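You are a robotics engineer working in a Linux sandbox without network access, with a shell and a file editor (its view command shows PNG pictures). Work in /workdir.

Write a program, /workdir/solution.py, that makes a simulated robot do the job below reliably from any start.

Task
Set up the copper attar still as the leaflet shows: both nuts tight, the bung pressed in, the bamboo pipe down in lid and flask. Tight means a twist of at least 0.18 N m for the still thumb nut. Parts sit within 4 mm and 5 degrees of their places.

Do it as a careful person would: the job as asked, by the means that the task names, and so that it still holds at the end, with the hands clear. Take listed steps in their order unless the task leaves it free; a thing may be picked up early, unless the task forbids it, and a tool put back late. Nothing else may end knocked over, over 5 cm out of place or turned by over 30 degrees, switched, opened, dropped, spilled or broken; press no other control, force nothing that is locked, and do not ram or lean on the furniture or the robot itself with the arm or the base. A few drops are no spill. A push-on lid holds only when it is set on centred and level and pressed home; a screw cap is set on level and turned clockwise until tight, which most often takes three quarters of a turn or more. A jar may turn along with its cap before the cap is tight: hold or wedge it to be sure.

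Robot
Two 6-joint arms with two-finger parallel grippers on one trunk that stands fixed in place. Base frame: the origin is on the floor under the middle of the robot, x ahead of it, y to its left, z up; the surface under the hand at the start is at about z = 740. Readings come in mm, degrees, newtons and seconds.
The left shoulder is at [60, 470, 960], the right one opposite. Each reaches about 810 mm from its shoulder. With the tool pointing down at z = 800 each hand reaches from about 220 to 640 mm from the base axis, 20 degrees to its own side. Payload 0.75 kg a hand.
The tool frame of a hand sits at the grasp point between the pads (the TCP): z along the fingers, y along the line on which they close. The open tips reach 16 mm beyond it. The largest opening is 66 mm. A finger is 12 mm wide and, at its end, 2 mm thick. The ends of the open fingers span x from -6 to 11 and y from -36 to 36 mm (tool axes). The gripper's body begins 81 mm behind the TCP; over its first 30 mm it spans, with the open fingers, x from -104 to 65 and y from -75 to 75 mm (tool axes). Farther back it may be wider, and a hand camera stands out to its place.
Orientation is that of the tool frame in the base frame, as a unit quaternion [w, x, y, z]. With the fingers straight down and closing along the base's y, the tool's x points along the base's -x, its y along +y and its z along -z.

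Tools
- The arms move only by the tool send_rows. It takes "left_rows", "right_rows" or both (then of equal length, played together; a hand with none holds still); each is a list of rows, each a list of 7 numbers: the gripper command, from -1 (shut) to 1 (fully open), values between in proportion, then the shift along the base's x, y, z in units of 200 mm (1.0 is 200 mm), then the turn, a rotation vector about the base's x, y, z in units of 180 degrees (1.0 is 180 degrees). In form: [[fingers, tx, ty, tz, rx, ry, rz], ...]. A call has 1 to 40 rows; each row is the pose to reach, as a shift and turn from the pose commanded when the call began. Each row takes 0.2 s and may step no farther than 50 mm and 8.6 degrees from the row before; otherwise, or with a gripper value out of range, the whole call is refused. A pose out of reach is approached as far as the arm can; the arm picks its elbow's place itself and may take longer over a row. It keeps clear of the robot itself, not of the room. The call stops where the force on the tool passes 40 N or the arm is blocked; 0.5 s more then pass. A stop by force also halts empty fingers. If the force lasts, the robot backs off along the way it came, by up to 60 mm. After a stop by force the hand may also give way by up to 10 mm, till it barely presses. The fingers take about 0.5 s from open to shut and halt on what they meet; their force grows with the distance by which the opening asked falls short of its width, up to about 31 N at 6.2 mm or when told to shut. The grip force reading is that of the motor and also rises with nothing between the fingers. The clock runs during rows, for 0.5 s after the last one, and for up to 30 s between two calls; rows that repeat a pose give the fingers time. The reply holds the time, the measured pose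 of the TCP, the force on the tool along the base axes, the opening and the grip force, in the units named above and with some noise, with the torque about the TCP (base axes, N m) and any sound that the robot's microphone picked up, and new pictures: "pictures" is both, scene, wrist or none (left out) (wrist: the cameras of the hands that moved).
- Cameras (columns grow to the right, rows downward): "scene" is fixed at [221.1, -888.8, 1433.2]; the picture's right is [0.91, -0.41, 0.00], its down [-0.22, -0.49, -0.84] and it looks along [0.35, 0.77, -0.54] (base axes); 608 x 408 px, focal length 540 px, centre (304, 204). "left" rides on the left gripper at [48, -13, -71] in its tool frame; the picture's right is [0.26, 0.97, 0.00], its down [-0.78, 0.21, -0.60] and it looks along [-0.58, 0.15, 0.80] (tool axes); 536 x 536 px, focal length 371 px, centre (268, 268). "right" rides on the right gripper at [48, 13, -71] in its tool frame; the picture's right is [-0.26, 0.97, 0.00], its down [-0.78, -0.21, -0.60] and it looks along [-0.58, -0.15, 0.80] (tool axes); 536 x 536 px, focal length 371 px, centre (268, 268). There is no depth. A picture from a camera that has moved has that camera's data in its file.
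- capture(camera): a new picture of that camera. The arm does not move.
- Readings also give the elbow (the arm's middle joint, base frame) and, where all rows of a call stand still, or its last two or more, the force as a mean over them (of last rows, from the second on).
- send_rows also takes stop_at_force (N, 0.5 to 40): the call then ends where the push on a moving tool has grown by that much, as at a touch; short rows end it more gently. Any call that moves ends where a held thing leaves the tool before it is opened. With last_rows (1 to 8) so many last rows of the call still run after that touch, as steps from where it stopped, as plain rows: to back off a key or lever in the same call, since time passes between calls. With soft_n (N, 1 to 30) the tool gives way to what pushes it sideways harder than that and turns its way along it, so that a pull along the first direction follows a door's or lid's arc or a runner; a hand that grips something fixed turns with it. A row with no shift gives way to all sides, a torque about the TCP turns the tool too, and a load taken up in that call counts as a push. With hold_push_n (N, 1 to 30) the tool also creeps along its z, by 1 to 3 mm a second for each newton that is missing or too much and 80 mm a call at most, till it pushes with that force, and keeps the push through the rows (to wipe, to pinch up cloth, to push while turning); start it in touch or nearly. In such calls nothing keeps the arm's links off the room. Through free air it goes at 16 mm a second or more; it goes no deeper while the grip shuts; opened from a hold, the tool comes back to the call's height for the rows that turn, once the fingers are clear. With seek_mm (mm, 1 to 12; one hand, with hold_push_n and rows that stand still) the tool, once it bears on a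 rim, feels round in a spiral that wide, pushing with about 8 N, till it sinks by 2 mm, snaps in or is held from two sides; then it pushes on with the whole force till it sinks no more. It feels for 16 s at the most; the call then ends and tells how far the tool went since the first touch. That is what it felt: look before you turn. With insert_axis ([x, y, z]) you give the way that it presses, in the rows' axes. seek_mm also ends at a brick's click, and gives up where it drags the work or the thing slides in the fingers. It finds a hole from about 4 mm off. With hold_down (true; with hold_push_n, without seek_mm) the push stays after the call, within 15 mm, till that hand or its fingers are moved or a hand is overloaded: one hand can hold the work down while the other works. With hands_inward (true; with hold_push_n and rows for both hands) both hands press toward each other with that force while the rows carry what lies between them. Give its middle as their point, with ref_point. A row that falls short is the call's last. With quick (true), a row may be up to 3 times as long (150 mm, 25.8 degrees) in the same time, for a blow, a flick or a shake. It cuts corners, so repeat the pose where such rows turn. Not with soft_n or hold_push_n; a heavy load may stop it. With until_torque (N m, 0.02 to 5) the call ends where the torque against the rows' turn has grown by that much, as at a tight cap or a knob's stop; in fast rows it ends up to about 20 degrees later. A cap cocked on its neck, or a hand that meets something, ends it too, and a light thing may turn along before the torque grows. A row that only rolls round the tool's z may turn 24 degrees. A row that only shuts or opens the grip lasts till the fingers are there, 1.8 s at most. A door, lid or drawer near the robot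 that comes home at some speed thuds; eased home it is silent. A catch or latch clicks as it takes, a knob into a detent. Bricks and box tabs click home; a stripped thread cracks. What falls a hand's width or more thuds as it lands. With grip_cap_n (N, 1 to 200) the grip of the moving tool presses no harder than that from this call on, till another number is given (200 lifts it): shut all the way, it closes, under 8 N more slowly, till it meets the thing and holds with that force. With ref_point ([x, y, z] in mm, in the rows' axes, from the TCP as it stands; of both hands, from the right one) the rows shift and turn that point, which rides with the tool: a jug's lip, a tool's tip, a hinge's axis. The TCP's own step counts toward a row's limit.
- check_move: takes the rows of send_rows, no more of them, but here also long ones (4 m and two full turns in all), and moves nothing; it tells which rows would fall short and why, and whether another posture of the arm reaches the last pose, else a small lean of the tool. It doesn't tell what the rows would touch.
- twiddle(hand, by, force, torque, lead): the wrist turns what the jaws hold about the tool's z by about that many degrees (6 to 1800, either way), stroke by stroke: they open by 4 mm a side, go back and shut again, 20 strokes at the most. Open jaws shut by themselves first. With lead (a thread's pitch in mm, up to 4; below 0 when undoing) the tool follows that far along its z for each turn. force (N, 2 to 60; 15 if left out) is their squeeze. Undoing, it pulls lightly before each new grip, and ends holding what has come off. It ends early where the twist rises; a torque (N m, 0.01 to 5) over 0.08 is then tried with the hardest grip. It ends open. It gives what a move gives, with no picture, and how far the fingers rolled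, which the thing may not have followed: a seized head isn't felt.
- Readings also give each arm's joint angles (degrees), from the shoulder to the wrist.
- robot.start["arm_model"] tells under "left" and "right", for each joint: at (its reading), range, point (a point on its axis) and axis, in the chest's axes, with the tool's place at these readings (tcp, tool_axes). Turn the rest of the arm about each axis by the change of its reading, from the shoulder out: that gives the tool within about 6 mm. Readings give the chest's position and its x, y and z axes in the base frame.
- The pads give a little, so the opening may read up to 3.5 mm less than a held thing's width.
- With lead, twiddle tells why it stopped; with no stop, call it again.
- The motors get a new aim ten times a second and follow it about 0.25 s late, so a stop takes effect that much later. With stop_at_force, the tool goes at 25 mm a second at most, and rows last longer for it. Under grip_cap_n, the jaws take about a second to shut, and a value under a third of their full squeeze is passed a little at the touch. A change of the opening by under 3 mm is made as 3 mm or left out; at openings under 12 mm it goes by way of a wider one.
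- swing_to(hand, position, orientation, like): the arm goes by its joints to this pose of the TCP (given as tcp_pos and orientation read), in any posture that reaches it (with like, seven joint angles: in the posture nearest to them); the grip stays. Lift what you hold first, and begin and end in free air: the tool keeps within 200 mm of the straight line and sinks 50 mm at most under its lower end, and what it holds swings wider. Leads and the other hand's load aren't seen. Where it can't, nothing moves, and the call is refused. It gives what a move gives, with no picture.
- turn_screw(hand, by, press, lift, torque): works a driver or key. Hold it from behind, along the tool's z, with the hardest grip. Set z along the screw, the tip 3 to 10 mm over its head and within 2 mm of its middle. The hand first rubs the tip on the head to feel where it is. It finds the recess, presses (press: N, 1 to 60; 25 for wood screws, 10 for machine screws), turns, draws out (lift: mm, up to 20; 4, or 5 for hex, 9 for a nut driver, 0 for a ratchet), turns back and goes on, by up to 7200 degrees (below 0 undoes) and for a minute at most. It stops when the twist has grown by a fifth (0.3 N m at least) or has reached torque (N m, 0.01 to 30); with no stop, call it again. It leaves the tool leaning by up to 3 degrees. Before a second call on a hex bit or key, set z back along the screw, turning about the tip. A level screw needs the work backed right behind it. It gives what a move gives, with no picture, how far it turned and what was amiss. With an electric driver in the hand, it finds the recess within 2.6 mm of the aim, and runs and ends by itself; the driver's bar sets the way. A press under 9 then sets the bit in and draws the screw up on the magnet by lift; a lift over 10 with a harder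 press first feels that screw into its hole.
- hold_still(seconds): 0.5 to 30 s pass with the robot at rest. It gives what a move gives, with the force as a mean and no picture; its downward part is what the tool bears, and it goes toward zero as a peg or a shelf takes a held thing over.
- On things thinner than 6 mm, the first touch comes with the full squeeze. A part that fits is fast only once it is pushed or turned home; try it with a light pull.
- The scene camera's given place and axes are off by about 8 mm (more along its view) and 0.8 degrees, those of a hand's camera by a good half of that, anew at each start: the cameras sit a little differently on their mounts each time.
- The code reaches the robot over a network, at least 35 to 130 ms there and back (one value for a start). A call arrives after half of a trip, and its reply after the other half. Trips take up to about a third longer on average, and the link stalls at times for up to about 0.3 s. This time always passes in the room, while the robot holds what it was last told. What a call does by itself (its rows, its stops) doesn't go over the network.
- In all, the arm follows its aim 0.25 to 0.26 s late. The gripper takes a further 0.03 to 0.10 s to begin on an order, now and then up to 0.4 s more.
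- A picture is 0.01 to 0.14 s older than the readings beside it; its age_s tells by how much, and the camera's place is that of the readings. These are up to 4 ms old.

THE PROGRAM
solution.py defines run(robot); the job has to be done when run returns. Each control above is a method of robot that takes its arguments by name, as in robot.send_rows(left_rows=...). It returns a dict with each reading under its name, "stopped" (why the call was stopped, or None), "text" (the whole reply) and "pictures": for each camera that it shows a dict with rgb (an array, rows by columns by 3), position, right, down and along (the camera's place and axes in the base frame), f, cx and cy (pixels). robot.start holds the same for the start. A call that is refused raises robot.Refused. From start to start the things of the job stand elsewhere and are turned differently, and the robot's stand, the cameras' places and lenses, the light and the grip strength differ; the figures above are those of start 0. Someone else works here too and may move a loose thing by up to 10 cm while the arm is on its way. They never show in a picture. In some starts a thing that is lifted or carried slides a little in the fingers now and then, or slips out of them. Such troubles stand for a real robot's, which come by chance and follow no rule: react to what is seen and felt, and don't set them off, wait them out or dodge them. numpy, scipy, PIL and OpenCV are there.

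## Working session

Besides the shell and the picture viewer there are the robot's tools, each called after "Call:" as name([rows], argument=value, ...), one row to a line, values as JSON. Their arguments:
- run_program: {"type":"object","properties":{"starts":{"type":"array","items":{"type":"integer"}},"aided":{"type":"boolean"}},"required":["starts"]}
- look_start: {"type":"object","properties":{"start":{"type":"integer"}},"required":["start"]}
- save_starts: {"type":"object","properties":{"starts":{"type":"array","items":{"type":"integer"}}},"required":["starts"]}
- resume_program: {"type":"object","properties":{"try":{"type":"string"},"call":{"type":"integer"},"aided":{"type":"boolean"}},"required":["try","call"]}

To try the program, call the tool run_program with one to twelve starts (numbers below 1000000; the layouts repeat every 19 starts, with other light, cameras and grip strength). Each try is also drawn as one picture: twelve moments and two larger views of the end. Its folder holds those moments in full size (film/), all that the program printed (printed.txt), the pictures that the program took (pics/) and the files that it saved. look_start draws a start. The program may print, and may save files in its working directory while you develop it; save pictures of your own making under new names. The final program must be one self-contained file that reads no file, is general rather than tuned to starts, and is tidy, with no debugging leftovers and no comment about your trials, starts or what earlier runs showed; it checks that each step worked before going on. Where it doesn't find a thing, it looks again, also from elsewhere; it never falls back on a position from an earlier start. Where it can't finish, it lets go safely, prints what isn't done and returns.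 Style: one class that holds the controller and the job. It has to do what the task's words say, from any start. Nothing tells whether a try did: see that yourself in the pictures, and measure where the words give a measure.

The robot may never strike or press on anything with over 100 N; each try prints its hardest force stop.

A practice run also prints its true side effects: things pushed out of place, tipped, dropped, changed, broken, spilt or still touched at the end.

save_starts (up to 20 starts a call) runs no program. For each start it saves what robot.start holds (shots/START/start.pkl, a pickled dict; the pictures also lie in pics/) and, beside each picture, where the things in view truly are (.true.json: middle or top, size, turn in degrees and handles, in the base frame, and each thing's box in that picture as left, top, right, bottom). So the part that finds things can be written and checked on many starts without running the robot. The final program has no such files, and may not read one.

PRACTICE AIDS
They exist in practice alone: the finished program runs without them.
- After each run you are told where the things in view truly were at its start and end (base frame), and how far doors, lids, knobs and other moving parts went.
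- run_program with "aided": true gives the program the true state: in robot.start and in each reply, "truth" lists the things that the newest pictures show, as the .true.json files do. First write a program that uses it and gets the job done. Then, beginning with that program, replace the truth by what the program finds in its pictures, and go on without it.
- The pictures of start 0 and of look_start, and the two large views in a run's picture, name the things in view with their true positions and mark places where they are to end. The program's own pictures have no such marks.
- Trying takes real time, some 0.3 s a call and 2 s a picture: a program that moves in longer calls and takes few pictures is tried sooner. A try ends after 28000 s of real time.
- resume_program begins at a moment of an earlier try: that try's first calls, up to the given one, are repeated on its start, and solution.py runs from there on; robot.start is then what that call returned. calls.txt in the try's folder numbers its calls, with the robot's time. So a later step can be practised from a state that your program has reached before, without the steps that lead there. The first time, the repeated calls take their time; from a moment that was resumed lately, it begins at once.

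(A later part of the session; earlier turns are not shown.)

View /workdir/runs/073_start225/film.png

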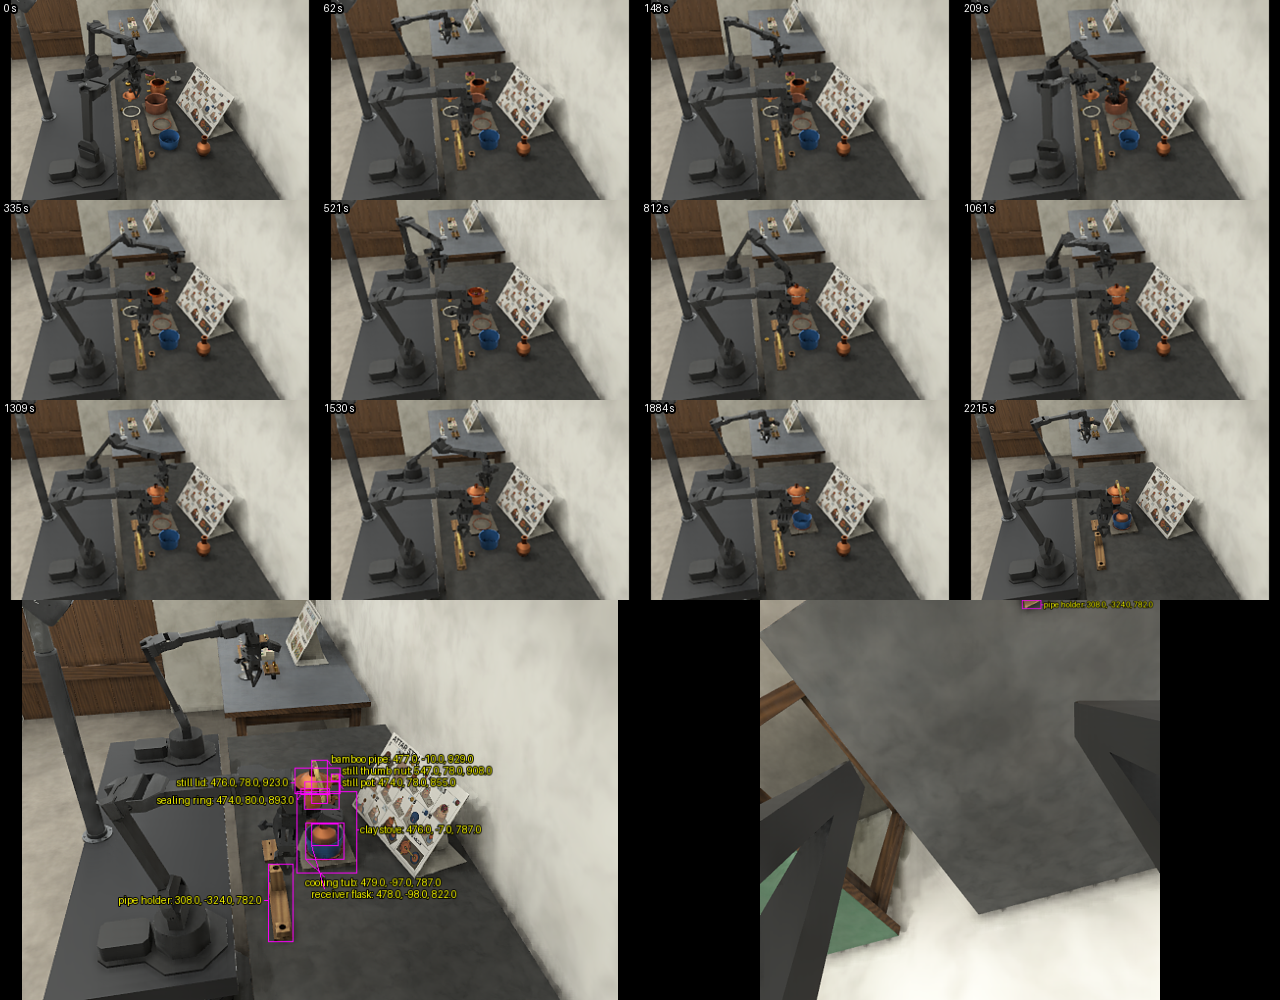

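View /workdir/runs/073_start228/film.png

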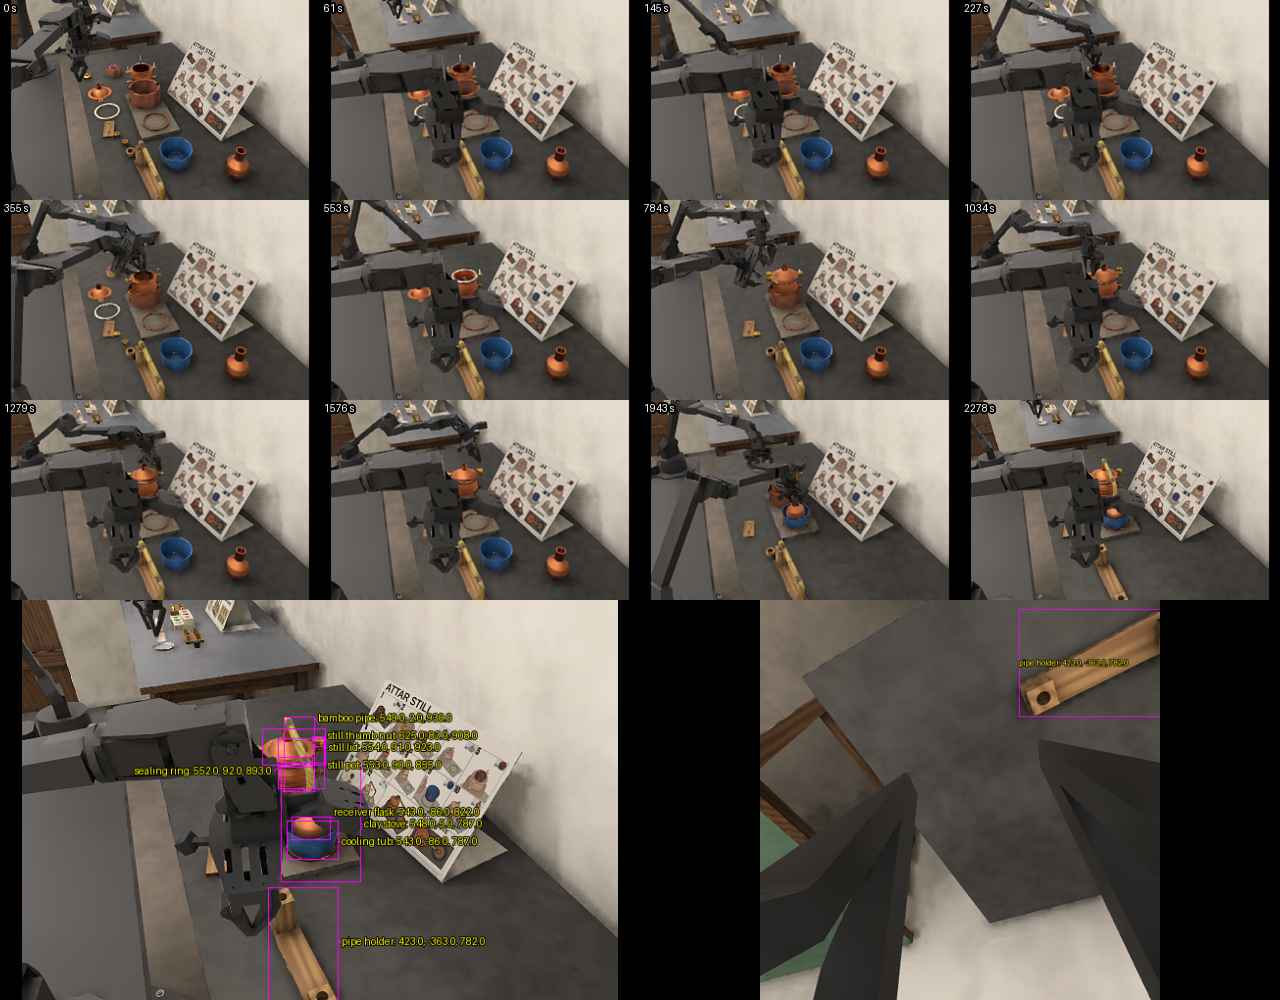

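View /workdir/runs/073_start233/film.png

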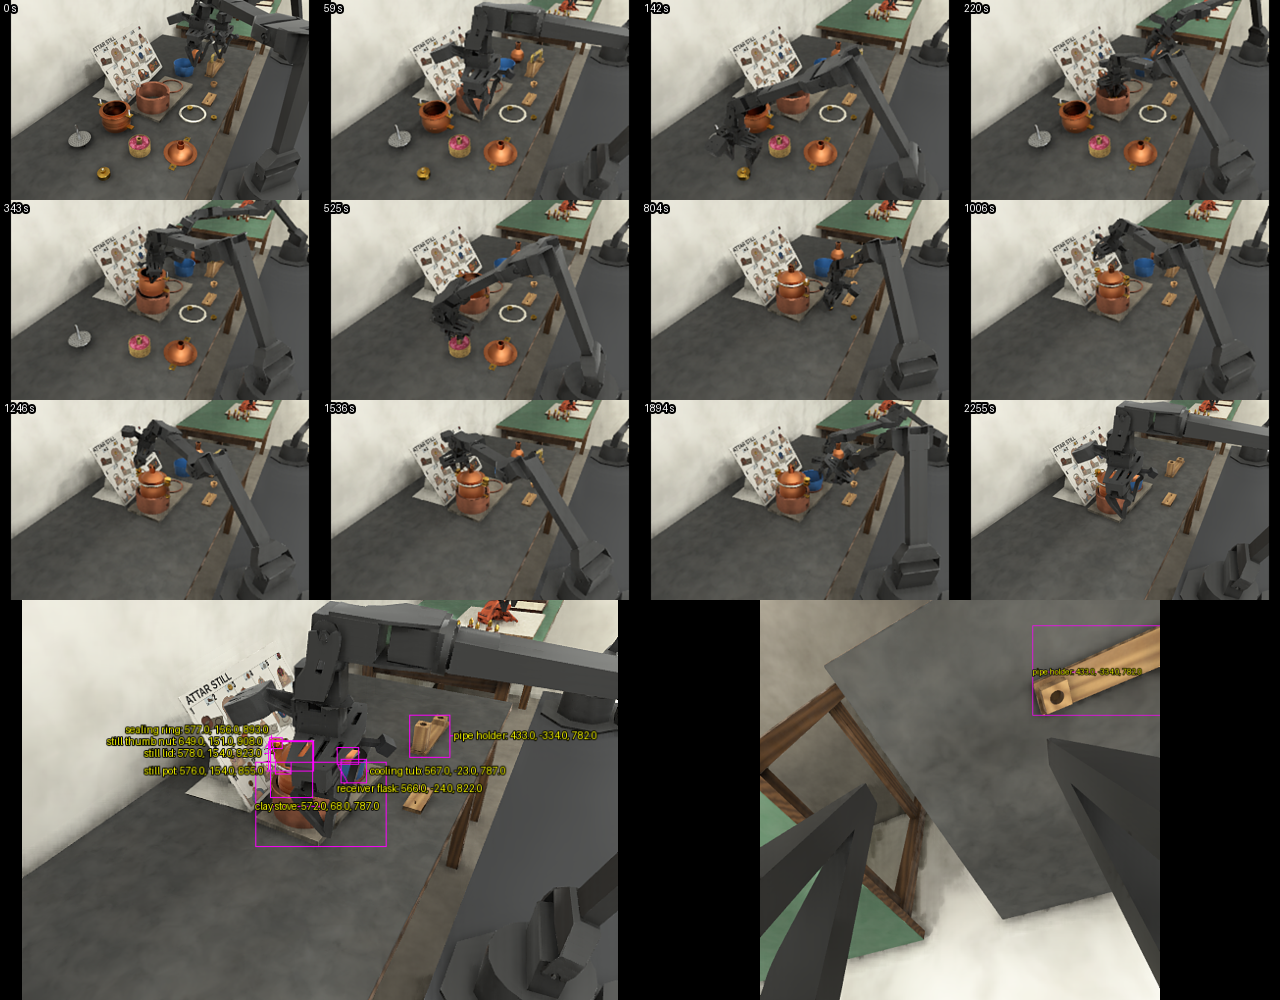

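```bash
cd /workdir; head -5 runs/073_start233/calls.txt | cut -c1-250; for s in 227 231 233; do echo == $s; grep -n -iE "left the tool|reach|thud" runs/073_start$s/calls.txt | cut -c1-250; done; sed -n 60,141p src/e_job_data.py
```

```text
1 1.7 s swing_to
2 3.8 s swing_to
3 6.9 s send_rows
4 8.3 s send_rows
5 8.4 s capture
== 227
== 231
== 233
          *(grip(36, 16, shift(LEG_X) @ turn(Z, 90 * s), spare=6, cost=60, least_tilt=45) for s in BOTH)])
GRIP_TILTS = np.arange(-70, 71, 5)
GRIP_YAWS = np.arange(0, 360, 10)
RIGHTING_COST = 30


def seat(base, at, gate, play, top=None, keys=((0, 0, 0),), short=0.0, proud=0.0, sunk=0.0):
    """Where a part belongs on another.

    Gate and top are heights over that place: at the gate the part's key points thread in, with
    so much play, and below the top it can't come in sideways. It is let go short of the place
    where the fingers can't follow it down; it may stand proud till it is screwed or pressed home,
    or be sunk by its own weight.
    """
    return Record(base=base, at=at, gate=gate, play=play, top=top or gate, keys=np.array(keys, float),
                  short=short, proud=proud, sunk=sunk)


LUGS = np.array([(0, 70 * s, 30) for s in BOTH])
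# The leaflet's steps, in their order.
SEATS = {
    "burner": seat("stove", shift(FIRE_X, 0, 15), 4.5, 2, top=80, short=1.5),
    "pot": seat("stove", shift(FIRE_X - 1.2, 0, 55), 12, 2.5, top=35, keys=LUGS),
    "sieve": seat("pot", shift(z=4), 78, 3, top=110),
    "basket": seat("sieve", shift(z=20.3), 70, 3, top=90),
    "ring": seat("pot", shift(z=93.2), 6.5, 1.4, top=20, short=4.2),
    "lid": seat("pot", shift(z=101.2), 20, 1, keys=[(0, STUD_Y * s, 0) for s in BOTH]),
    "nut 1": seat("pot", shift(0, STUD_Y, 104.2), 17, 1, short=6.5, proud=9),
    "nut 2": seat("pot", shift(0, -STUD_Y, 104.2), 17, 1, short=6.5, proud=9),
    "tub": seat("stove", shift(TUB_X + 1.2, 0, 14), 7, 2),
    "flask": seat("tub", shift(1.2, 0, 4), 6.5, 2, top=60),
    "bung": seat("flask", shift(z=113.2), 12, 1, proud=6),
    "pipe": seat("bung", shift(0.7, 0, 2) @ turn(Y, -0.7), 22, 1.6, keys=[(LEG_X, 0, 0), (-LEG_X, 0, 56)], sunk=1.7)}
# The bung has no stop for the pipe, which stays level only if spout and bung are this far apart.
SPAN, SPOUT_X = 2 * LEG_X + 4, -1.0
# Parts that shift as one once they are in place.
STACKS = (("pot", "sieve", "basket", "ring", *NUTS), ("flask", "bung"))
HOVER, CRUISING = 20, TABLE + 155
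ATTEMPTS = 8
TROUBLES = (RuntimeError, ValueError, LookupError)  # a check that fails, or a fit with nothing to go on
PRESS_FORCE = 32
FINGERTIPS = np.array([(3, 15 * s, 14) for s in BOTH])
HANGING = turn(Y, -0.8) @ DOWN @ shift(-3, 0, -13)  # the tool, with its wrist plumb over its pads
TIGHT = 0.18
EASY_TURNS, FEWEST_TURNS, AMPLE_TURNS, MOST_TURNS = 5, 5.8, 6.9, 10
STROKE_STEP, NUT_OPENING, NUT_SQUEEZE = 5, 34, 18


def grips_of(name):
    return GRIPS[name.split()[0]]


def grasps_of(name):
    """Every way to hold a part, by grip, tilt and yaw: the tool's pose on the part, and a cost."""
    alone, shape = shift(500, 0, TABLE + 300), shape_of(name)
    maps = height_maps([Record(shape=shape, pose=alone)] * (name != "pipe"))
    yaws = GRIP_YAWS[:1] if shape.period == 360 else GRIP_YAWS
    poses, costs = [], []
    for hold, tilt in itertools.product(grips_of(name), GRIP_TILTS):
        slant = np.radians(min(abs(tilt), 60))
        pad = shift(z=3 * np.cos(slant) + 5.5 * np.sin(slant))
        poses.append(turn(Z, yaws) @ hold.at @ pad @ turn(Y, -tilt) @ HANGING)
        cost = hold.cost if abs(tilt) >= hold.least_tilt else np.inf
        costs.append(cost + crowding(maps, alone @ poses[-1], body_points(0), hold.opening))
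    layout = (-1, len(GRIP_TILTS), len(yaws))
    return np.reshape(poses, layout + (4, 4)), np.reshape(costs, layout)


def crowding(maps, poses, body, opening):
    """A cost for how near the hand comes to things at each pose."""
    for_body = {-4: np.inf, -2: 90, 0: 30, 2: 10, 4: 4, 6: 1.5, 10: 0.5, 16: 0}
    for_fingers = {-4: np.inf, -2: 50, 0: 8, 2: 3, 4: 1, 6: 0.4, 10: 0.1, 16: 0}
    margins = zip(clearance(maps, carried(poses, body)), clearance(maps, carried(poses, finger_points(opening)), False))
    return np.array([for_body[a] + for_fingers[b] for a, b in margins])


def best_by_symmetry(costs, period):
    """For each grasp, the least cost among those that the part's symmetry makes the same."""
    step = max(period // 10, 1)
    return np.min([np.roll(costs, k, axis=-1) for k in range(0, len(GRIP_YAWS), step)], axis=0)
```

```bash
cd /workdir; cmp solution.py bak/final_073.py && echo same_as_073; grep -nE "^class |^def run|print\(|sleep|open\(|truth|DEBUG|TODO" solution.py; grep -niE "#.*(trial|\bstart [0-9]|earlier run|showed)" solution.py; python3 -m py_compile solution.py && echo compiles
```

```text
same_as_073
819:class StillBuilder:
2206:                print(f"Setback: {trouble}.")
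2223:        print(f"Not done: {undone}." if steps else "The still is set up.")
2226:def run(robot):
compiles
```

Call:
run_program(starts=[234,235,236,237,238,239,240,241,242])

```text
start 234: the program ran to its end; ended at 2082 s after 1084 calls; force stops 0; side effects: none; picture: runs/074_start234/film.png
truly, at the start (base frame, mm): clay stove middle [465.0, 0.0, 787.0], turned -90.0 degrees; spirit burner middle [641.0, 399.0, 757.0], turned 68.0 degrees; still pot middle [529.0, 264.0, 800.0], turned -88.0 degrees; steam sieve middle [541.0, 402.0, 785.0], turned 99.0 degrees; petal basket middle [416.0, 494.0, 770.0], turned -149.0 degrees; sealing ring middle [292.0, 93.0, 744.0], turned -91.0 degrees; still lid middle [321.0, 293.0, 766.0], turned -8.0 degrees; cooling tub middle [556.0, -274.0, 772.0], turned 98.0 degrees; receiver flask middle [485.0, -413.0, 802.0], turned -102.0 degrees; bamboo pipe middle [356.0, -366.0, 811.0], turned -78.0 degrees; still thumb nut middle [245.0, -63.0, 760.0], turned 175.0 degrees; still thumb nut middle [243.0, -255.0, 748.0], turned -72.0 degrees; cork bung middle [594.0, -165.0, 752.0], turned 64.0 degrees; nut holder middle [262.0, -75.0, 750.0], turned -97.0 degrees; pipe holder middle [356.0, -366.0, 782.0], turned -78.0 degrees; leaflet middle [758.0, 65.0, 873.0], turned -98.0 degrees
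truly, at the end (base frame, mm): clay stove middle [465.0, 0.0, 787.0], turned -90.0 degrees; still pot middle [467.0, 85.0, 855.0], turned -88.0 degrees; still lid middle [467.0, 85.0, 923.0], turned 91.0 degrees; cooling tub middle [465.0, -92.0, 787.0], turned 73.0 degrees; receiver flask middle [466.0, -93.0, 822.0], turned -122.0 degrees; bamboo pipe middle [466.0, -4.0, 931.0], turned -90.0 degrees; still thumb nut middle [394.0, 83.0, 908.0], turned 178.0 degrees; still thumb nut middle [540.0, 87.0, 908.0], turned -76.0 degrees; cork bung middle [466.0, -93.0, 884.0], turned 103.0 degrees; pipe holder middle [355.0, -366.0, 782.0], turned -79.0 degrees
The still is set up.

start 235: the program ran to its end; ended at 2822 s after 1590 calls; force stops 0; side effects: none; picture: runs/074_start235/film.png
truly, at the start (base frame, mm): clay stove middle [505.0, -35.0, 787.0], turned -88.0 degrees; spirit burner middle [293.0, 401.0, 757.0], turned 110.0 degrees; still pot middle [489.0, 241.0, 800.0], turned -89.0 degrees; steam sieve middle [610.0, 377.0, 785.0], turned -88.0 degrees; petal basket middle [433.0, 414.0, 770.0], turned -20.0 degrees; sealing ring middle [323.0, 23.0, 744.0], turned -90.0 degrees; still lid middle [314.0, 207.0, 766.0], turned -8.0 degrees; cooling tub middle [494.0, -318.0, 772.0], turned -174.0 degrees; receiver flask middle [545.0, -472.0, 802.0], turned -27.0 degrees; bamboo pipe middle [383.0, -391.0, 811.0], turned -89.0 degrees; still thumb nut middle [305.0, -352.0, 748.0], turned -78.0 degrees; still thumb nut middle [377.0, 12.0, 756.0], turned 45.0 degrees; cork bung middle [372.0, -162.0, 752.0], turned 14.0 degrees; nut holder middle [310.0, -115.0, 750.0], turned -90.0 degrees; pipe holder middle [383.0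, -391.0, 782.0], turned -89.0 degrees
truly, at the end (base frame, mm): clay stove middle [505.0, -35.0, 787.0], turned -88.0 degrees; still pot middle [501.0, 49.0, 855.0], turned -86.0 degrees; still lid middle [503.0, 49.0, 923.0], turned 94.0 degrees; cooling tub middle [507.0, -127.0, 787.0], turned 148.0 degrees; receiver flask middle [507.0, -128.0, 822.0], turned 45.0 degrees; bamboo pipe middle [505.0, -40.0, 929.0], turned -88.0 degrees; still thumb nut middle [574.0, 54.0, 908.0], turned -158.0 degrees; cork bung middle [507.0, -128.0, 884.0], turned 96.0 degrees; pipe holder middle [383.0, -391.0, 782.0], turned -89.0 degrees
The still is set up.

start 236: the program ran to its end; ended at 2989 s after 1622 calls; force stops 1, the hardest at 43 N; side effects: none; picture: runs/074_start236/film.png
truly, at the start (base frame, mm): clay stove middle [515.0, -50.0, 787.0], turned -90.0 degrees; spirit burner middle [376.0, 428.0, 757.0], turned 14.0 degrees; still pot middle [578.0, 210.0, 800.0], turned -86.0 degrees; steam sieve middle [467.0, 360.0, 785.0], turned 179.0 degrees; petal basket middle [665.0, 368.0, 770.0], turned -1.0 degrees; sealing ring middle [339.0, 27.0, 744.0], turned -92.0 degrees; still lid middle [341.0, 240.0, 766.0], turned 0.0 degrees; cooling tub middle [607.0, -325.0, 772.0], turned -16.0 degrees; receiver flask middle [560.0, -490.0, 802.0], turned 179.0 degrees; bamboo pipe middle [394.0, -392.0, 811.0], turned -92.0 degrees; still thumb nut middle [637.0, -68.0, 748.0], turned 47.0 degrees; still thumb nut middle [382.0, 56.0, 756.0], turned -96.0 degrees; cork bung middle [324.0, -346.0, 752.0], turned -20.0 degrees; nut holder middle [360.0, -115.0, 750.0], turned -90.0 degrees; pipe holder middle [394.0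, -392.0, 782.0], turned -92.0 degrees
truly, at the end (base frame, mm): clay stove middle [515.0, -50.0, 787.0], turned -90.0 degrees; still pot middle [515.0, 35.0, 855.0], turned -88.0 degrees; sealing ring middle [514.0, 36.0, 893.0], turned -80.0 degrees; still lid middle [516.0, 35.0, 923.0], turned -88.0 degrees; cooling tub middle [515.0, -143.0, 787.0], turned 3.0 degrees; receiver flask middle [516.0, -143.0, 822.0], turned -151.0 degrees; bamboo pipe middle [516.0, -54.0, 930.0], turned -90.0 degrees; still thumb nut middle [588.0, 37.0, 908.0], turned 89.0 degrees; still thumb nut middle [442.0, 32.0, 908.0], turned -48.0 degrees; cork bung middle [516.0, -142.0, 884.0], turned -1.0 degrees; pipe holder middle [393.0, -392.0, 782.0], turned -92.0 degrees
Setback: the left arm stopped: stopped in row 6 (left hand): the held thing left the tool; the commanded pose is now the measured one.
Setback: the sieve isn't where it was.
Setback: the left arm stopped: stopped in row 8 (left hand): the held thing left the tool; the commanded pose is now the measured one.
Setback: the left arm stopped: stopped in row 8 (left hand): the held thing left the tool; the commanded pose is now the measured one.
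Setback: the nut 2 isn't where it was.
Setback: the nut 1 isn't where it was.
Setback: the right fingers don't get round the part.
The still is set up.

start 237: the program ran to its end; ended at 2056 s after 1107 calls; force stops 0; side effects: none; picture: runs/074_start237/film.png
truly, at the start (base frame, mm): clay stove middle [465.0, 0.0, 787.0], turned -90.0 degrees; spirit burner middle [261.0, 470.0, 757.0], turned -128.0 degrees; still pot middle [619.0, 329.0, 800.0], turned 174.0 degrees; steam sieve middle [641.0, 494.0, 785.0], turned 115.0 degrees; petal basket middle [402.0, 539.0, 770.0], turned -21.0 degrees; sealing ring middle [305.0, 73.0, 744.0], turned -92.0 degrees; still lid middle [379.0, 322.0, 766.0], turned 6.0 degrees; cooling tub middle [479.0, -286.0, 772.0], turned 92.0 degrees; receiver flask middle [546.0, -423.0, 802.0], turned 79.0 degrees; bamboo pipe middle [360.0, -321.0, 811.0], turned -87.0 degrees; still thumb nut middle [304.0, -167.0, 748.0], turned 169.0 degrees; still thumb nut middle [599.0, -81.0, 748.0], turned -123.0 degrees; cork bung middle [259.0, -346.0, 752.0], turned 74.0 degrees; nut holder middle [310.0, -65.0, 750.0], turned -90.0 degrees; pipe holder middle [360.0, -321.0, 782.0], turned -87.0 degrees
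truly, at the end (base frame, mm): clay stove middle [466.0, -1.0, 787.0], turned -90.0 degrees; still pot middle [464.0, 86.0, 855.0], turned 90.0 degrees; sealing ring middle [466.0, 85.0, 893.0], turned -83.0 degrees; still lid middle [465.0, 85.0, 923.0], turned 90.0 degrees; cooling tub middle [464.0, -91.0, 787.0], turned -62.0 degrees; receiver flask middle [465.0, -92.0, 822.0], turned 98.0 degrees; bamboo pipe middle [465.0, -4.0, 929.0], turned -90.0 degrees; still thumb nut middle [537.0, 87.0, 908.0], turned 144.0 degrees; still thumb nut middle [391.0, 85.0, 908.0], turned -101.0 degrees; cork bung middle [465.0, -92.0, 884.0], turned -25.0 degrees; pipe holder middle [359.0, -321.0, 782.0], turned -87.0 degrees
Setback: the left arm stopped: out of reach.
The still is set up.

start 238: the program ran to its end; ended at 2374 s after 1357 calls; force stops 0; side effects: none; picture: runs/074_start238/film.png
truly, at the start (base frame, mm): clay stove middle [541.0, -49.0, 787.0], turned -91.0 degrees; spirit burner middle [594.0, 366.0, 757.0], turned 119.0 degrees; still pot middle [560.0, 211.0, 800.0], turned -93.0 degrees; steam sieve middle [719.0, 361.0, 785.0], turned -67.0 degrees; petal basket middle [473.0, 422.0, 770.0], turned 105.0 degrees; sealing ring middle [357.0, -17.0, 744.0], turned -81.0 degrees; still lid middle [364.0, 243.0, 766.0], turned -5.0 degrees; cooling tub middle [642.0, -403.0, 772.0], turned -65.0 degrees; receiver flask middle [576.0, -588.0, 802.0], turned -89.0 degrees; bamboo pipe middle [363.0, -364.0, 811.0], turned -77.0 degrees; still thumb nut middle [357.0, -30.0, 748.0], turned -143.0 degrees; still thumb nut middle [375.0, -159.0, 760.0], turned -138.0 degrees; cork bung middle [465.0, -270.0,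 752.0], turned -5.0 degrees; nut holder middle [381.0, -165.0, 750.0], turned -119.0 degrees; pipe holder middle [363.0, -364.0, 782.0], turned -77.0 degrees
truly, at the end (base frame, mm): clay stove middle [541.0, -49.0, 787.0], turned -91.0 degrees; still pot middle [542.0, 36.0, 855.0], turned -93.0 degrees; sealing ring middle [543.0, 36.0, 893.0], turned -77.0 degrees; still lid middle [540.0, 37.0, 923.0], turned -93.0 degrees; cooling tub middle [540.0, -140.0, 787.0], turned 83.0 degrees; receiver flask middle [540.0, -141.0, 822.0], turned -39.0 degrees; bamboo pipe middle [541.0, -52.0, 930.0], turned -90.0 degrees; still thumb nut middle [615.0, 32.0, 908.0], turned -57.0 degrees; cork bung middle [540.0, -141.0, 884.0], turned -69.0 degrees; pipe holder middle [362.0, -364.0, 782.0], turned -77.0 degrees
Setback: the left fingers don't get round the part.
Setback: the tub isn't where it was.
Setback: the right arm stopped: stopped in row 10 (right hand): the held thing left the tool; the commanded pose is now the measured one.
The still is set up.

start 239: the program ran to its end; ended at 1671 s after 792 calls; force stops 1, the hardest at 74 N; side effects: none; picture: runs/074_start239/film.png
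truly, at the start (base frame, mm): clay stove middle [430.0, -57.0, 787.0], turned -93.0 degrees; spirit burner middle [268.0, 477.0, 757.0], turned -149.0 degrees; still pot middle [482.0, 221.0, 800.0], turned -91.0 degrees; steam sieve middle [503.0, 438.0, 785.0], turned -147.0 degrees; petal basket middle [326.0, 376.0, 770.0], turned -4.0 degrees; sealing ring middle [253.0, 56.0, 744.0], turned 179.0 degrees; still lid middle [275.0, 218.0, 766.0], turned 0.0 degrees; cooling tub middle [551.0, -333.0, 772.0], turned -33.0 degrees; bamboo pipe middle [391.0, -384.0, 811.0], turned -107.0 degrees; still thumb nut middle [214.0, -341.0, 748.0], turned 0.0 degrees; still thumb nut middle [213.0, -33.0, 748.0], turned -100.0 degrees; cork bung middle [251.0, -238.0, 752.0], turned -94.0 degrees; nut holder middle [260.0, -115.0, 750.0], turned -90.0 degrees; pipe holder middle [391.0, -384.0, 782.0], turned -107.0 degrees; leaflet middle [708.0, 34.0, 873.0], turned -98.0 degrees
truly, at the end (base frame, mm): clay stove middle [430.0, -56.0, 787.0], turned -94.0 degrees; still pot middle [438.0, 42.0, 856.0], turned -92.0 degrees; petal basket middle [445.0, 52.0, 843.0], turned -118.0 degrees; sealing ring middle [435.0, 61.0, 894.0], turned 5.0 degrees; still lid middle [275.0, 218.0, 766.0], turned 0.0 degrees; cooling tub middle [551.0, -333.0, 772.0], turned -33.0 degrees; receiver flask middle [513.0, -523.0, 802.0], turned 85.0 degrees; bamboo pipe middle [391.0, -384.0, 811.0], turned -107.0 degrees; still thumb nut middle [213.0, -33.0, 748.0], turned -100.0 degrees; cork bung middle [251.0, -238.0, 752.0], turned -94.0 degrees; pipe holder middle [391.0, -384.0, 782.0], turned -107.0 degrees
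Setback: the left arm stopped: stopped in row 3 (left hand): the force on the tool passed its limit at 74 N (the readings are from after the stop); the commanded pose is now the measured one.
Setback: the ring hasn't stayed in its seat.
Setback: the ring isn't to be seen.
Setback: the ring isn't to be seen.
Setback: the ring isn't to be seen.
Setback: the ring isn't to be seen.
Setback: the ring isn't to be seen.
Setback: the ring isn't to be seen.
Not done: install ring, install lid, install nut 1, install nut 2, clamp lid, centre pot, install tub, install flask, install bung, press home bung, line up flask, install pipe.

start 240: the program ran to its end; ended at 2185 s after 1153 calls; force stops 0; side effects: none; picture: runs/074_start240/film.png
truly, at the start (base frame, mm): clay stove middle [474.0, -121.0, 787.0], turned -87.0 degrees; spirit burner middle [301.0, 352.0, 757.0], turned 28.0 degrees; still pot middle [540.0, 196.0, 800.0], turned -84.0 degrees; steam sieve middle [536.0, 386.0, 785.0], turned 116.0 degrees; petal basket middle [410.0, 353.0, 770.0], turned 0.0 degrees; sealing ring middle [303.0, -28.0, 744.0], turned -87.0 degrees; still lid middle [314.0, 174.0, 766.0], turned 13.0 degrees; cooling tub middle [657.0, -324.0, 772.0], turned 177.0 degrees; receiver flask middle [643.0, -532.0, 802.0], turned 130.0 degrees; bamboo pipe middle [379.0, -458.0, 811.0], turned -82.0 degrees; still thumb nut middle [247.0, -185.0, 748.0], turned -6.0 degrees; still thumb nut middle [315.0, -294.0, 748.0], turned 92.0 degrees; cork bung middle [284.0, -480.0, 752.0], turned -166.0 degrees; nut holder middle [310.0, -165.0, 750.0], turned -90.0 degrees; pipe holder middle [379.0, -458.0, 782.0], turned -82.0 degrees; leaflet middle [768.0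, -23.0, 873.0], turned -85.0 degrees
truly, at the end (base frame, mm): clay stove middle [474.0, -121.0, 787.0], turned -87.0 degrees; still pot middle [470.0, -35.0, 855.0], turned -88.0 degrees; still lid middle [471.0, -34.0, 923.0], turned -88.0 degrees; cooling tub middle [480.0, -211.0, 787.0], turned -118.0 degrees; receiver flask middle [481.0, -211.0, 822.0], turned -179.0 degrees; bamboo pipe middle [476.0, -123.0, 931.0], turned -87.0 degrees; still thumb nut middle [397.0, -37.0, 908.0], turned 124.0 degrees; still thumb nut middle [543.0, -33.0, 908.0], turned 151.0 degrees; cork bung middle [481.0, -211.0, 884.0], turned 114.0 degrees; pipe holder middle [378.0, -458.0, 782.0], turned -83.0 degrees
The still is set up.

start 241: the program ran to its end; ended at 2099 s after 1110 calls; force stops 0; side effects: none; picture: runs/074_start241/film.png
truly, at the start (base frame, mm): clay stove middle [465.0, 0.0, 787.0], turned -90.0 degrees; spirit burner middle [433.0, 389.0, 757.0], turned 47.0 degrees; still pot middle [557.0, 293.0, 800.0], turned 180.0 degrees; steam sieve middle [732.0, 441.0, 785.0], turned 18.0 degrees; petal basket middle [321.0, 478.0, 770.0], turned -24.0 degrees; sealing ring middle [300.0, 91.0, 744.0], turned -95.0 degrees; still lid middle [312.0, 280.0, 766.0], turned -6.0 degrees; cooling tub middle [584.0, -281.0, 772.0], turned -103.0 degrees; receiver flask middle [527.0, -453.0, 802.0], turned -57.0 degrees; bamboo pipe middle [381.0, -360.0, 811.0], turned -66.0 degrees; still thumb nut middle [585.0, 72.0, 748.0], turned -3.0 degrees; still thumb nut middle [272.0, -277.0, 748.0], turned 5.0 degrees; cork bung middle [301.0, -202.0, 752.0], turned -21.0 degrees; nut holder middle [310.0, -65.0, 750.0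], turned -90.0 degrees; pipe holder middle [381.0, -360.0, 782.0], turned -66.0 degrees
truly, at the end (base frame, mm): clay stove middle [466.0, -1.0, 787.0], turned -90.0 degrees; still pot middle [465.0, 85.0, 855.0], turned 88.0 degrees; still lid middle [466.0, 86.0, 923.0], turned -92.0 degrees; cooling tub middle [466.0, -92.0, 787.0], turned -76.0 degrees; receiver flask middle [468.0, -92.0, 822.0], turned -22.0 degrees; bamboo pipe middle [467.0, -3.0, 930.0], turned -90.0 degrees; still thumb nut middle [538.0, 83.0, 908.0], turned 67.0 degrees; cork bung middle [468.0, -91.0, 884.0], turned -149.0 degrees; pipe holder middle [380.0, -360.0, 782.0], turned -67.0 degrees
The still is set up.

start 242: the program ran to its end; ended at 2637 s after 1378 calls; force stops 0; side effects: none; picture: runs/074_start242/film.png
truly, at the start (base frame, mm): clay stove middle [519.0, -2.0, 787.0], turned -84.0 degrees; spirit burner middle [437.0, 390.0, 757.0], turned -165.0 degrees; still pot middle [512.0, 269.0, 800.0], turned -92.0 degrees; steam sieve middle [693.0, 389.0, 785.0], turned 67.0 degrees; petal basket middle [486.0, 493.0, 770.0], turned -123.0 degrees; sealing ring middle [324.0, 79.0, 744.0], turned -75.0 degrees; still lid middle [322.0, 261.0, 766.0], turned -2.0 degrees; cooling tub middle [562.0, -273.0, 772.0], turned -73.0 degrees; receiver flask middle [582.0, -446.0, 802.0], turned -112.0 degrees; bamboo pipe middle [332.0, -376.0, 811.0], turned -69.0 degrees; still thumb nut middle [286.0, -225.0, 748.0], turned -180.0 degrees; still thumb nut middle [326.0, 108.0, 748.0], turned -141.0 degrees; cork bung middle [309.0, -160.0, 752.0], turned -42.0 degrees; nut holder middle [310.0, -65.0, 750.0], turned -90.0 degrees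; pipe holder middle [332.0, -376.0, 782.0], turned -69.0 degrees
truly, at the end (base frame, mm): clay stove middle [519.0, -2.0, 787.0], turned -84.0 degrees; still pot middle [509.0, 82.0, 855.0], turned -82.0 degrees; still lid middle [510.0, 83.0, 923.0], turned 98.0 degrees; cooling tub middle [529.0, -93.0, 787.0], turned -131.0 degrees; receiver flask middle [530.0, -92.0, 822.0], turned -106.0 degrees; bamboo pipe middle [520.0, -5.0, 928.0], turned -83.0 degrees; still thumb nut middle [581.0, 93.0, 908.0], turned -129.0 degrees; cork bung middle [530.0, -92.0, 884.0], turned -122.0 degrees; pipe holder middle [330.0, -375.0, 782.0], turned -69.0 degrees
Setback: the nut 1 isn't where it was.
Setback: the pipe hasn't stayed in its seat.
Setback: the pipe hasn't stayed in its seat.
The still is set up.
```

```bash
cd /workdir; ls runs/074_start239; ls runs/074_start239/pics | grep png | tr '\n' ' '; echo; for s in 235 238 241 242; do ls runs/074_start$s/pics | grep png | sort -n | tail -6 | tr '\n' ' '; echo; done; cat dev/mont.py; cat dev/cl.py
```

```text
calls.txt
film
film.png
pics
printed.txt
solution.py
000_left.png 000_right.png 000_scene.png 006_right.png 008_right.png 011_right.png 015_right.png 018_right.png 020_right.png 024_right.png 026_right.png 029_right.png 031_right.png 034_right.png 036_right.png 039_right.png 045_left.png 048_left.png 050_left.png 054_left.png 057_left.png 059_left.png 063_left.png 065_left.png 068_left.png 070_left.png 073_left.png 075_left.png 078_left.png 082_left.png 089_left.png 107_right.png 108_left.png 109_right.png 124_left.png 125_right.png 130_left.png 131_right.png 137_left.png 140_left.png 146_left.png 156_right.png 157_left.png 158_right.png 179_left.png 180_right.png 184_left.png 185_right.png 191_right.png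 196_left.png 202_left.png 216_right.png 217_left.png 218_right.png 236_left.png 237_right.png 241_left.png 242_right.png 247_left.png 251_left.png 258_left.png 269_right.png 270_left.png 271_right.png 291_left.png 292_right.png 296_left.png 297_right.png 301_left.png 304_left.png 311_left.png 334_right.png 335_left.png 336_right.png 340_left.png 341_right.png 348_left.png 349_right.png 359_right.png 364_left.png 367_left.png 370_left.png 372_left.png 374_left.png 378_left.png 380_left.png 386_left.png 399_right.png 400_left.png 401_right.png 405_left.png 406_right.png 417_left.png 418_right.png 426_right.png 427_left.png 428_right.png 433_left.png 434_right.png 436_left.png 437_right.png 445_right.png 446_left.png 447_right.png 454_left.png 455_right.png 478_left.png 479_right.png 485_right.png 486_left.png 487_right.png 493_left.png 494_right.png 499_left.png 500_right.png 507_right.png 508_left.png 509_right.png 515_left.png 516_right.png 526_left.png 527_right.png 531_left.png 532_right.png 538_left.png 541_left.png 543_left.png 545_left.png 547_left.png 552_right.png 556_left.png 559_left.png 561_left.png 564_left.png 566_left.png 568_left.png 570_left.png 572_left.png 574_left.png 576_left.png 581_right.png 584_right.png 586_right.png 589_right.png 591_right.png 593_right.png 595_right.png 597_right.png 599_right.png 601_right.png 607_left.png 609_left.png 611_left.png 614_left.png 616_left.png 618_left.png 620_left.png 622_left.png 624_left.png 626_left.png 632_right.png 634_right.png 636_right.png 639_right.png 641_right.png 643_right.png 645_right.png 647_right.png 649_right.png 651_right.png 657_left.png 659_left.png 661_left.png 664_left.png 666_left.png 668_left.png 670_left.png 672_left.png 674_left.png 676_left.png 681_right.png 684_right.png 686_right.png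 689_right.png 691_right.png 693_right.png 695_right.png 697_right.png 699_right.png 701_right.png 706_left.png 709_left.png 711_left.png 714_left.png 716_left.png 718_left.png 720_left.png 722_left.png 724_left.png 726_left.png 731_right.png 733_right.png 735_right.png 738_right.png 740_right.png 742_right.png 745_right.png 747_right.png 749_right.png 751_right.png 756_left.png 758_left.png 760_left.png 763_left.png 765_left.png 767_left.png 769_left.png 772_left.png 774_left.png 776_left.png 781_right.png 783_right.png 785_right.png 788_right.png 790_right.png 792_right.png 794_right.png 796_right.png 798_right.png 800_right.png 806_left.png 808_left.png 810_left.png 813_left.png 815_left.png 817_left.png 819_left.png 821_left.png 823_left.png 825_left.png 830_right.png 832_right.png 834_right.png 837_right.png 839_right.png 841_right.png 844_right.png 846_right.png 848_right.png 850_right.png 
1633_right.png 1648_left.png 1649_right.png 1653_left.png 1654_right.png 1658_right.png 
1401_right.png 1412_left.png 1413_right.png 1417_left.png 1418_right.png 1423_right.png 
1144_right.png 1159_left.png 1160_right.png 1164_left.png 1165_right.png 1170_right.png 
1427_right.png 1432_left.png 1434_left.png 1439_right.png 1440_right.png 1443_right.png 
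import sys,cv2,numpy as np
def mont(ims,out,cols=3,scale=1.0,labels=None):
    ims=[cv2.imread(i) if isinstance(i,str) else i for i in ims]
    ims=[cv2.resize(i,None,fx=scale,fy=scale,interpolation=cv2.INTER_CUBIC if scale>1 else cv2.INTER_AREA) for i in ims]
    h=max(i.shape[0] for i in ims);w=max(i.shape[1] for i in ims)
    cols=min(cols,len(ims))
    M=np.zeros((h*((len(ims)+cols-1)//cols),w*cols,3),np.uint8)
    for k,i in enumerate(ims):
        i=i.copy()
        if labels: cv2.putText(i,str(labels[k]),(3,14),0,0.5,(0,255,255),1)
        M[h*(k//cols):h*(k//cols)+i.shape[0],w*(k%cols):w*(k%cols)+i.shape[1]]=i
    cv2.imwrite(out,M)
if __name__=='__main__':
    f=sys.argv[3:]
    mont(f,'/workdir/v/m.png',int(sys.argv[1]),float(sys.argv[2]),[x.split('/')[-1][:-4] for x in f])
"""offline views of a clean run, with the calibration of a dev run on the same start"""
from off import *
import json
still.DEBUG=False
np.set_printoptions(suppress=True,linewidth=200,precision=1)
def builder(d,upto='pipe'):
    b=StillBuilder(Record(start={}));s=pickle.load(open('/workdir/runs/%s/state_insta_burner.pkl'%d,'rb'))
    for a,x in zip(b.arms,s['arms']): vars(a).update(x)
    for n,p in s['things'].items(): b.suppose(n,p)
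    vars(b).update(s['rest'])
    for n in SEATS:
        if n==upto: break
        b.suppose(n,b.seat_pose(n));b.built.append(n)
    return b
def view(b,d,n,gap=66):
    f=glob.glob('/workdir/runs/%s/pics/%03d_*.png'%(d,n))[0];j=json.load(open(f[:-3]+'json'));arm=b.arms['right' in f]
    v=Record(arm=arm,joints=joint_angles(arm.side,camera_pose(j)@inverse(arm.nominal)),gap=gap,rgb=cv2.imread(f)[...,::-1].copy(),lens=np.array([j['f'],j['cx']-.5,j['cy']-.5]),blinds=[],distances={})
    b.develop(v);return v
def rep(b,views,tag,pipe=False):
    sc=[b.refit(views,names,NUDGED) for names in (['stove'],['lid'],['tub'],['flask','bung'])]
    s=inverse(b.things['stove'].pose)
    print(tag,np.round(sc,2).tolist(),*[(n,b.on_stove(n)) for n in ('lid','tub','flask','bung')],'span %.1f'%length((b.things['bung'].pose[:3,3]-apply(b.things['lid'].pose,50*UP))[:2]),end='')
    if pipe:
        b.things['pipe'].pose=b.seat_pose('pipe');q=b.refit(views,['pipe'],IN_SEAT);P=s@b.things['pipe'].pose
        print(' pipe %.2f'%q,'short',apply(P,[-LEG_X,0,56]),'long',apply(P,[LEG_X,0,0]),'rot',rotation_vector(P),end='')
    print()
def limbs(b,v):
    arm=v.arm;tool=b.tool(arm,v.joints)
    return [Record(shape=FOREARM_SHAPE,pose=joint_frames(arm.side,v.joints)[3]),Record(shape=HAND_SHAPE,pose=tool),*(Record(shape=FINGER_SHAPE,pose=tool@turn(Z,a)@shift(y=v.gap/2)) for a in (0,180))]
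def pair(b,d,n,gl,gr):
    v=[view(b,d,n,gl),view(b,d,n+1,gr)];v[0].blinds=limbs(b,v[1]);v[1].blinds=limbs(b,v[0]);return v
```

View /workdir/runs/074_start239/film.png

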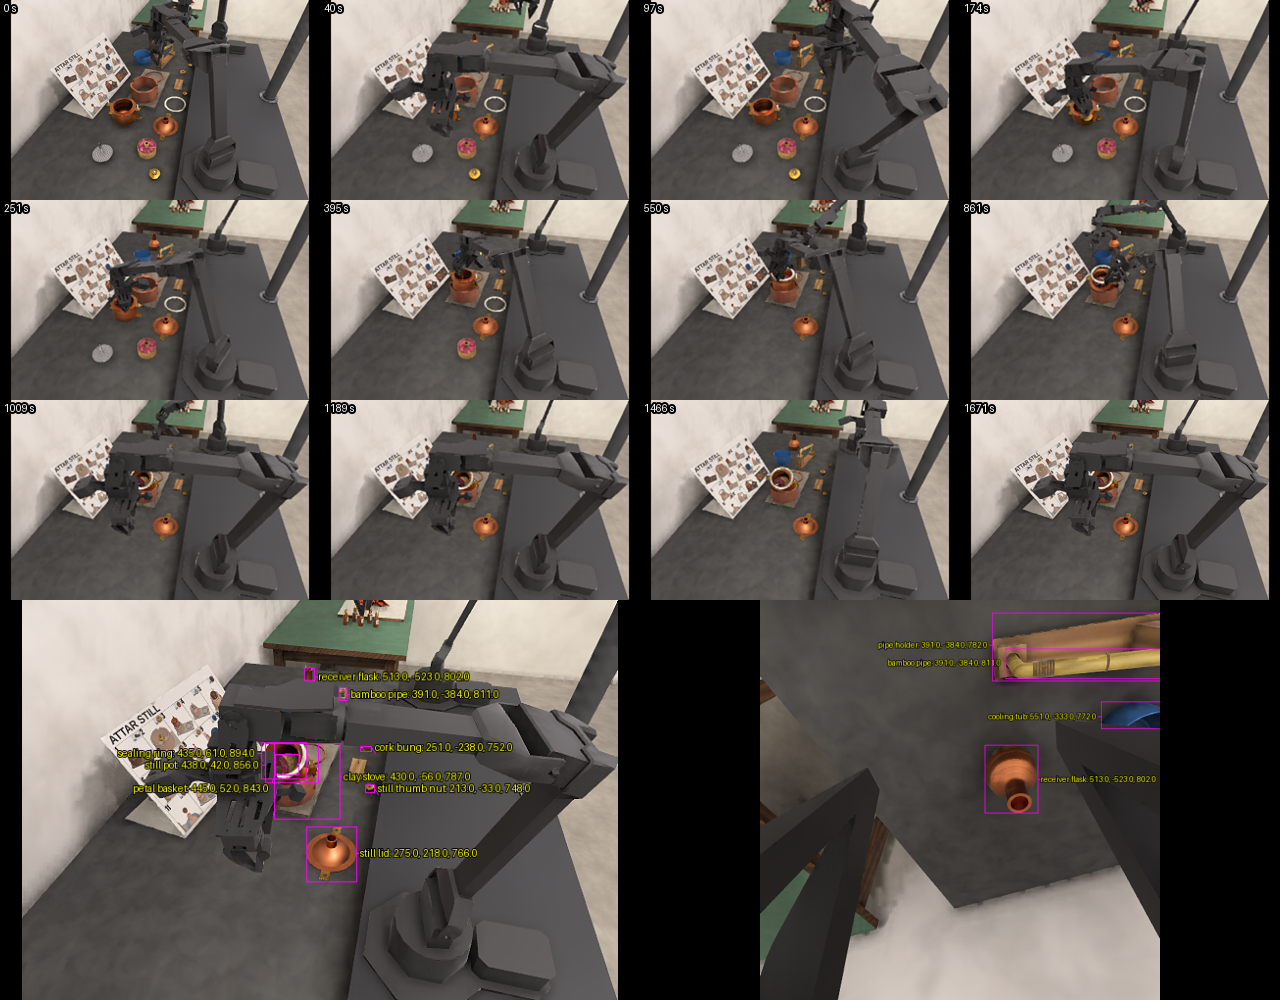

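```bash
cd /workdir; p=runs/074_start239/pics; python3 dev/mont.py 5 0.55 $p/{296_left,297_right,334_right,335_left,340_left,341_right,348_left,349_right,359_right,364_left,367_left,370_left,378_left,386_left,399_right,400_left,405_left,406_right,417_left,418_right}.png; cp v/m.png v/m239a.png; python3 dev/mont.py 5 0.55 $p/{427_left,428_right,433_left,434_right,436_left,437_right,446_left,447_right,454_left,455_right,478_left,479_right,493_left,494_right,515_left,516_right,526_left,527_right,531_left,532_right}.png; cp v/m.png v/m239b.png; sed -n 300,400p runs/074_start239/calls.txt | tr '\n' ';'
```

```text
300 545.2 s send_rows;301 545.3 s capture;302 545.5 s capture;303 548.6 s send_rows;304 549.6 s send_rows;305 550.6 s send_rows;306 551.6 s send_rows;307 552.7 s send_rows;308 552.8 s capture;309 552.9 s capture;310 557.0 s send_rows;311 558.6 s send_rows;312 560.0 s send_rows;313 562.6 s send_rows;314 565.8 s send_rows;315 566.6 s swing_to;316 571.5 s send_rows;317 572.3 s send_rows;318 576.2 s send_rows;319 576.3 s capture;320 581.6 s send_rows;321 583.3 s send_rows;322 588.4 s send_rows;323 588.5 s capture;324 594.6 s send_rows;325 596.0 s send_rows;326 596.1 s capture;327 601.4 s send_rows;328 602.6 s send_rows;329 602.8 s capture;330 607.2 s send_rows;331 607.3 s capture;332 611.7 s send_rows;333 611.8 s capture;334 617.0 s send_rows;335 620.6 s send_rows;336 620.7 s capture;337 626.5 s send_rows;338 626.6 s capture;339 627.8 s send_rows;340 629.6 s send_rows;341 630.9 s send_rows;342 631.9 s send_rows;343 632.9 s send_rows;344 633.0 s capture;345 634.1 s send_rows;346 635.1 s send_rows;347 636.1 s send_rows;348 637.1 s send_rows;349 638.5 s send_rows;350 640.0 s send_rows;351 642.6 s send_rows;352 647.4 s send_rows;353 649.2 s send_rows;354 654.5 s send_rows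;355 657.3 s send_rows;356 657.4 s capture;357 657.6 s capture;358 657.7 s capture;359 664.2 s send_rows;360 665.7 s send_rows;361 666.7 s send_rows;362 666.8 s capture;363 666.9 s capture;364 672.5 s send_rows;365 674.0 s send_rows;366 675.0 s send_rows;367 676.0 s send_rows;368 677.0 s send_rows;369 678.2 s send_rows;370 679.2 s send_rows;371 680.2 s send_rows;372 681.3 s send_rows;373 682.3 s send_rows;374 682.4 s capture;375 682.6 s capture;376 688.1 s send_rows;377 693.1 s send_rows;378 695.9 s send_rows;379 699.9 s send_rows;380 705.1 s send_rows;381 706.3 s send_rows;382 706.4 s capture;383 706.6 s capture;384 706.7 s capture;385 714.6 s send_rows;386 715.6 s send_rows;387 717.0 s send_rows;388 718.3 s send_rows;389 718.4 s capture;390 718.5 s capture;391 723.8 s send_rows;392 723.9 s capture;393 724.1 s capture;394 729.4 s send_rows;395 734.3 s send_rows;396 735.5 s send_rows;397 739.1 s send_rows;398 744.4 s send_rows;399 747.2 s send_rows;400 747.3 s capture;
```

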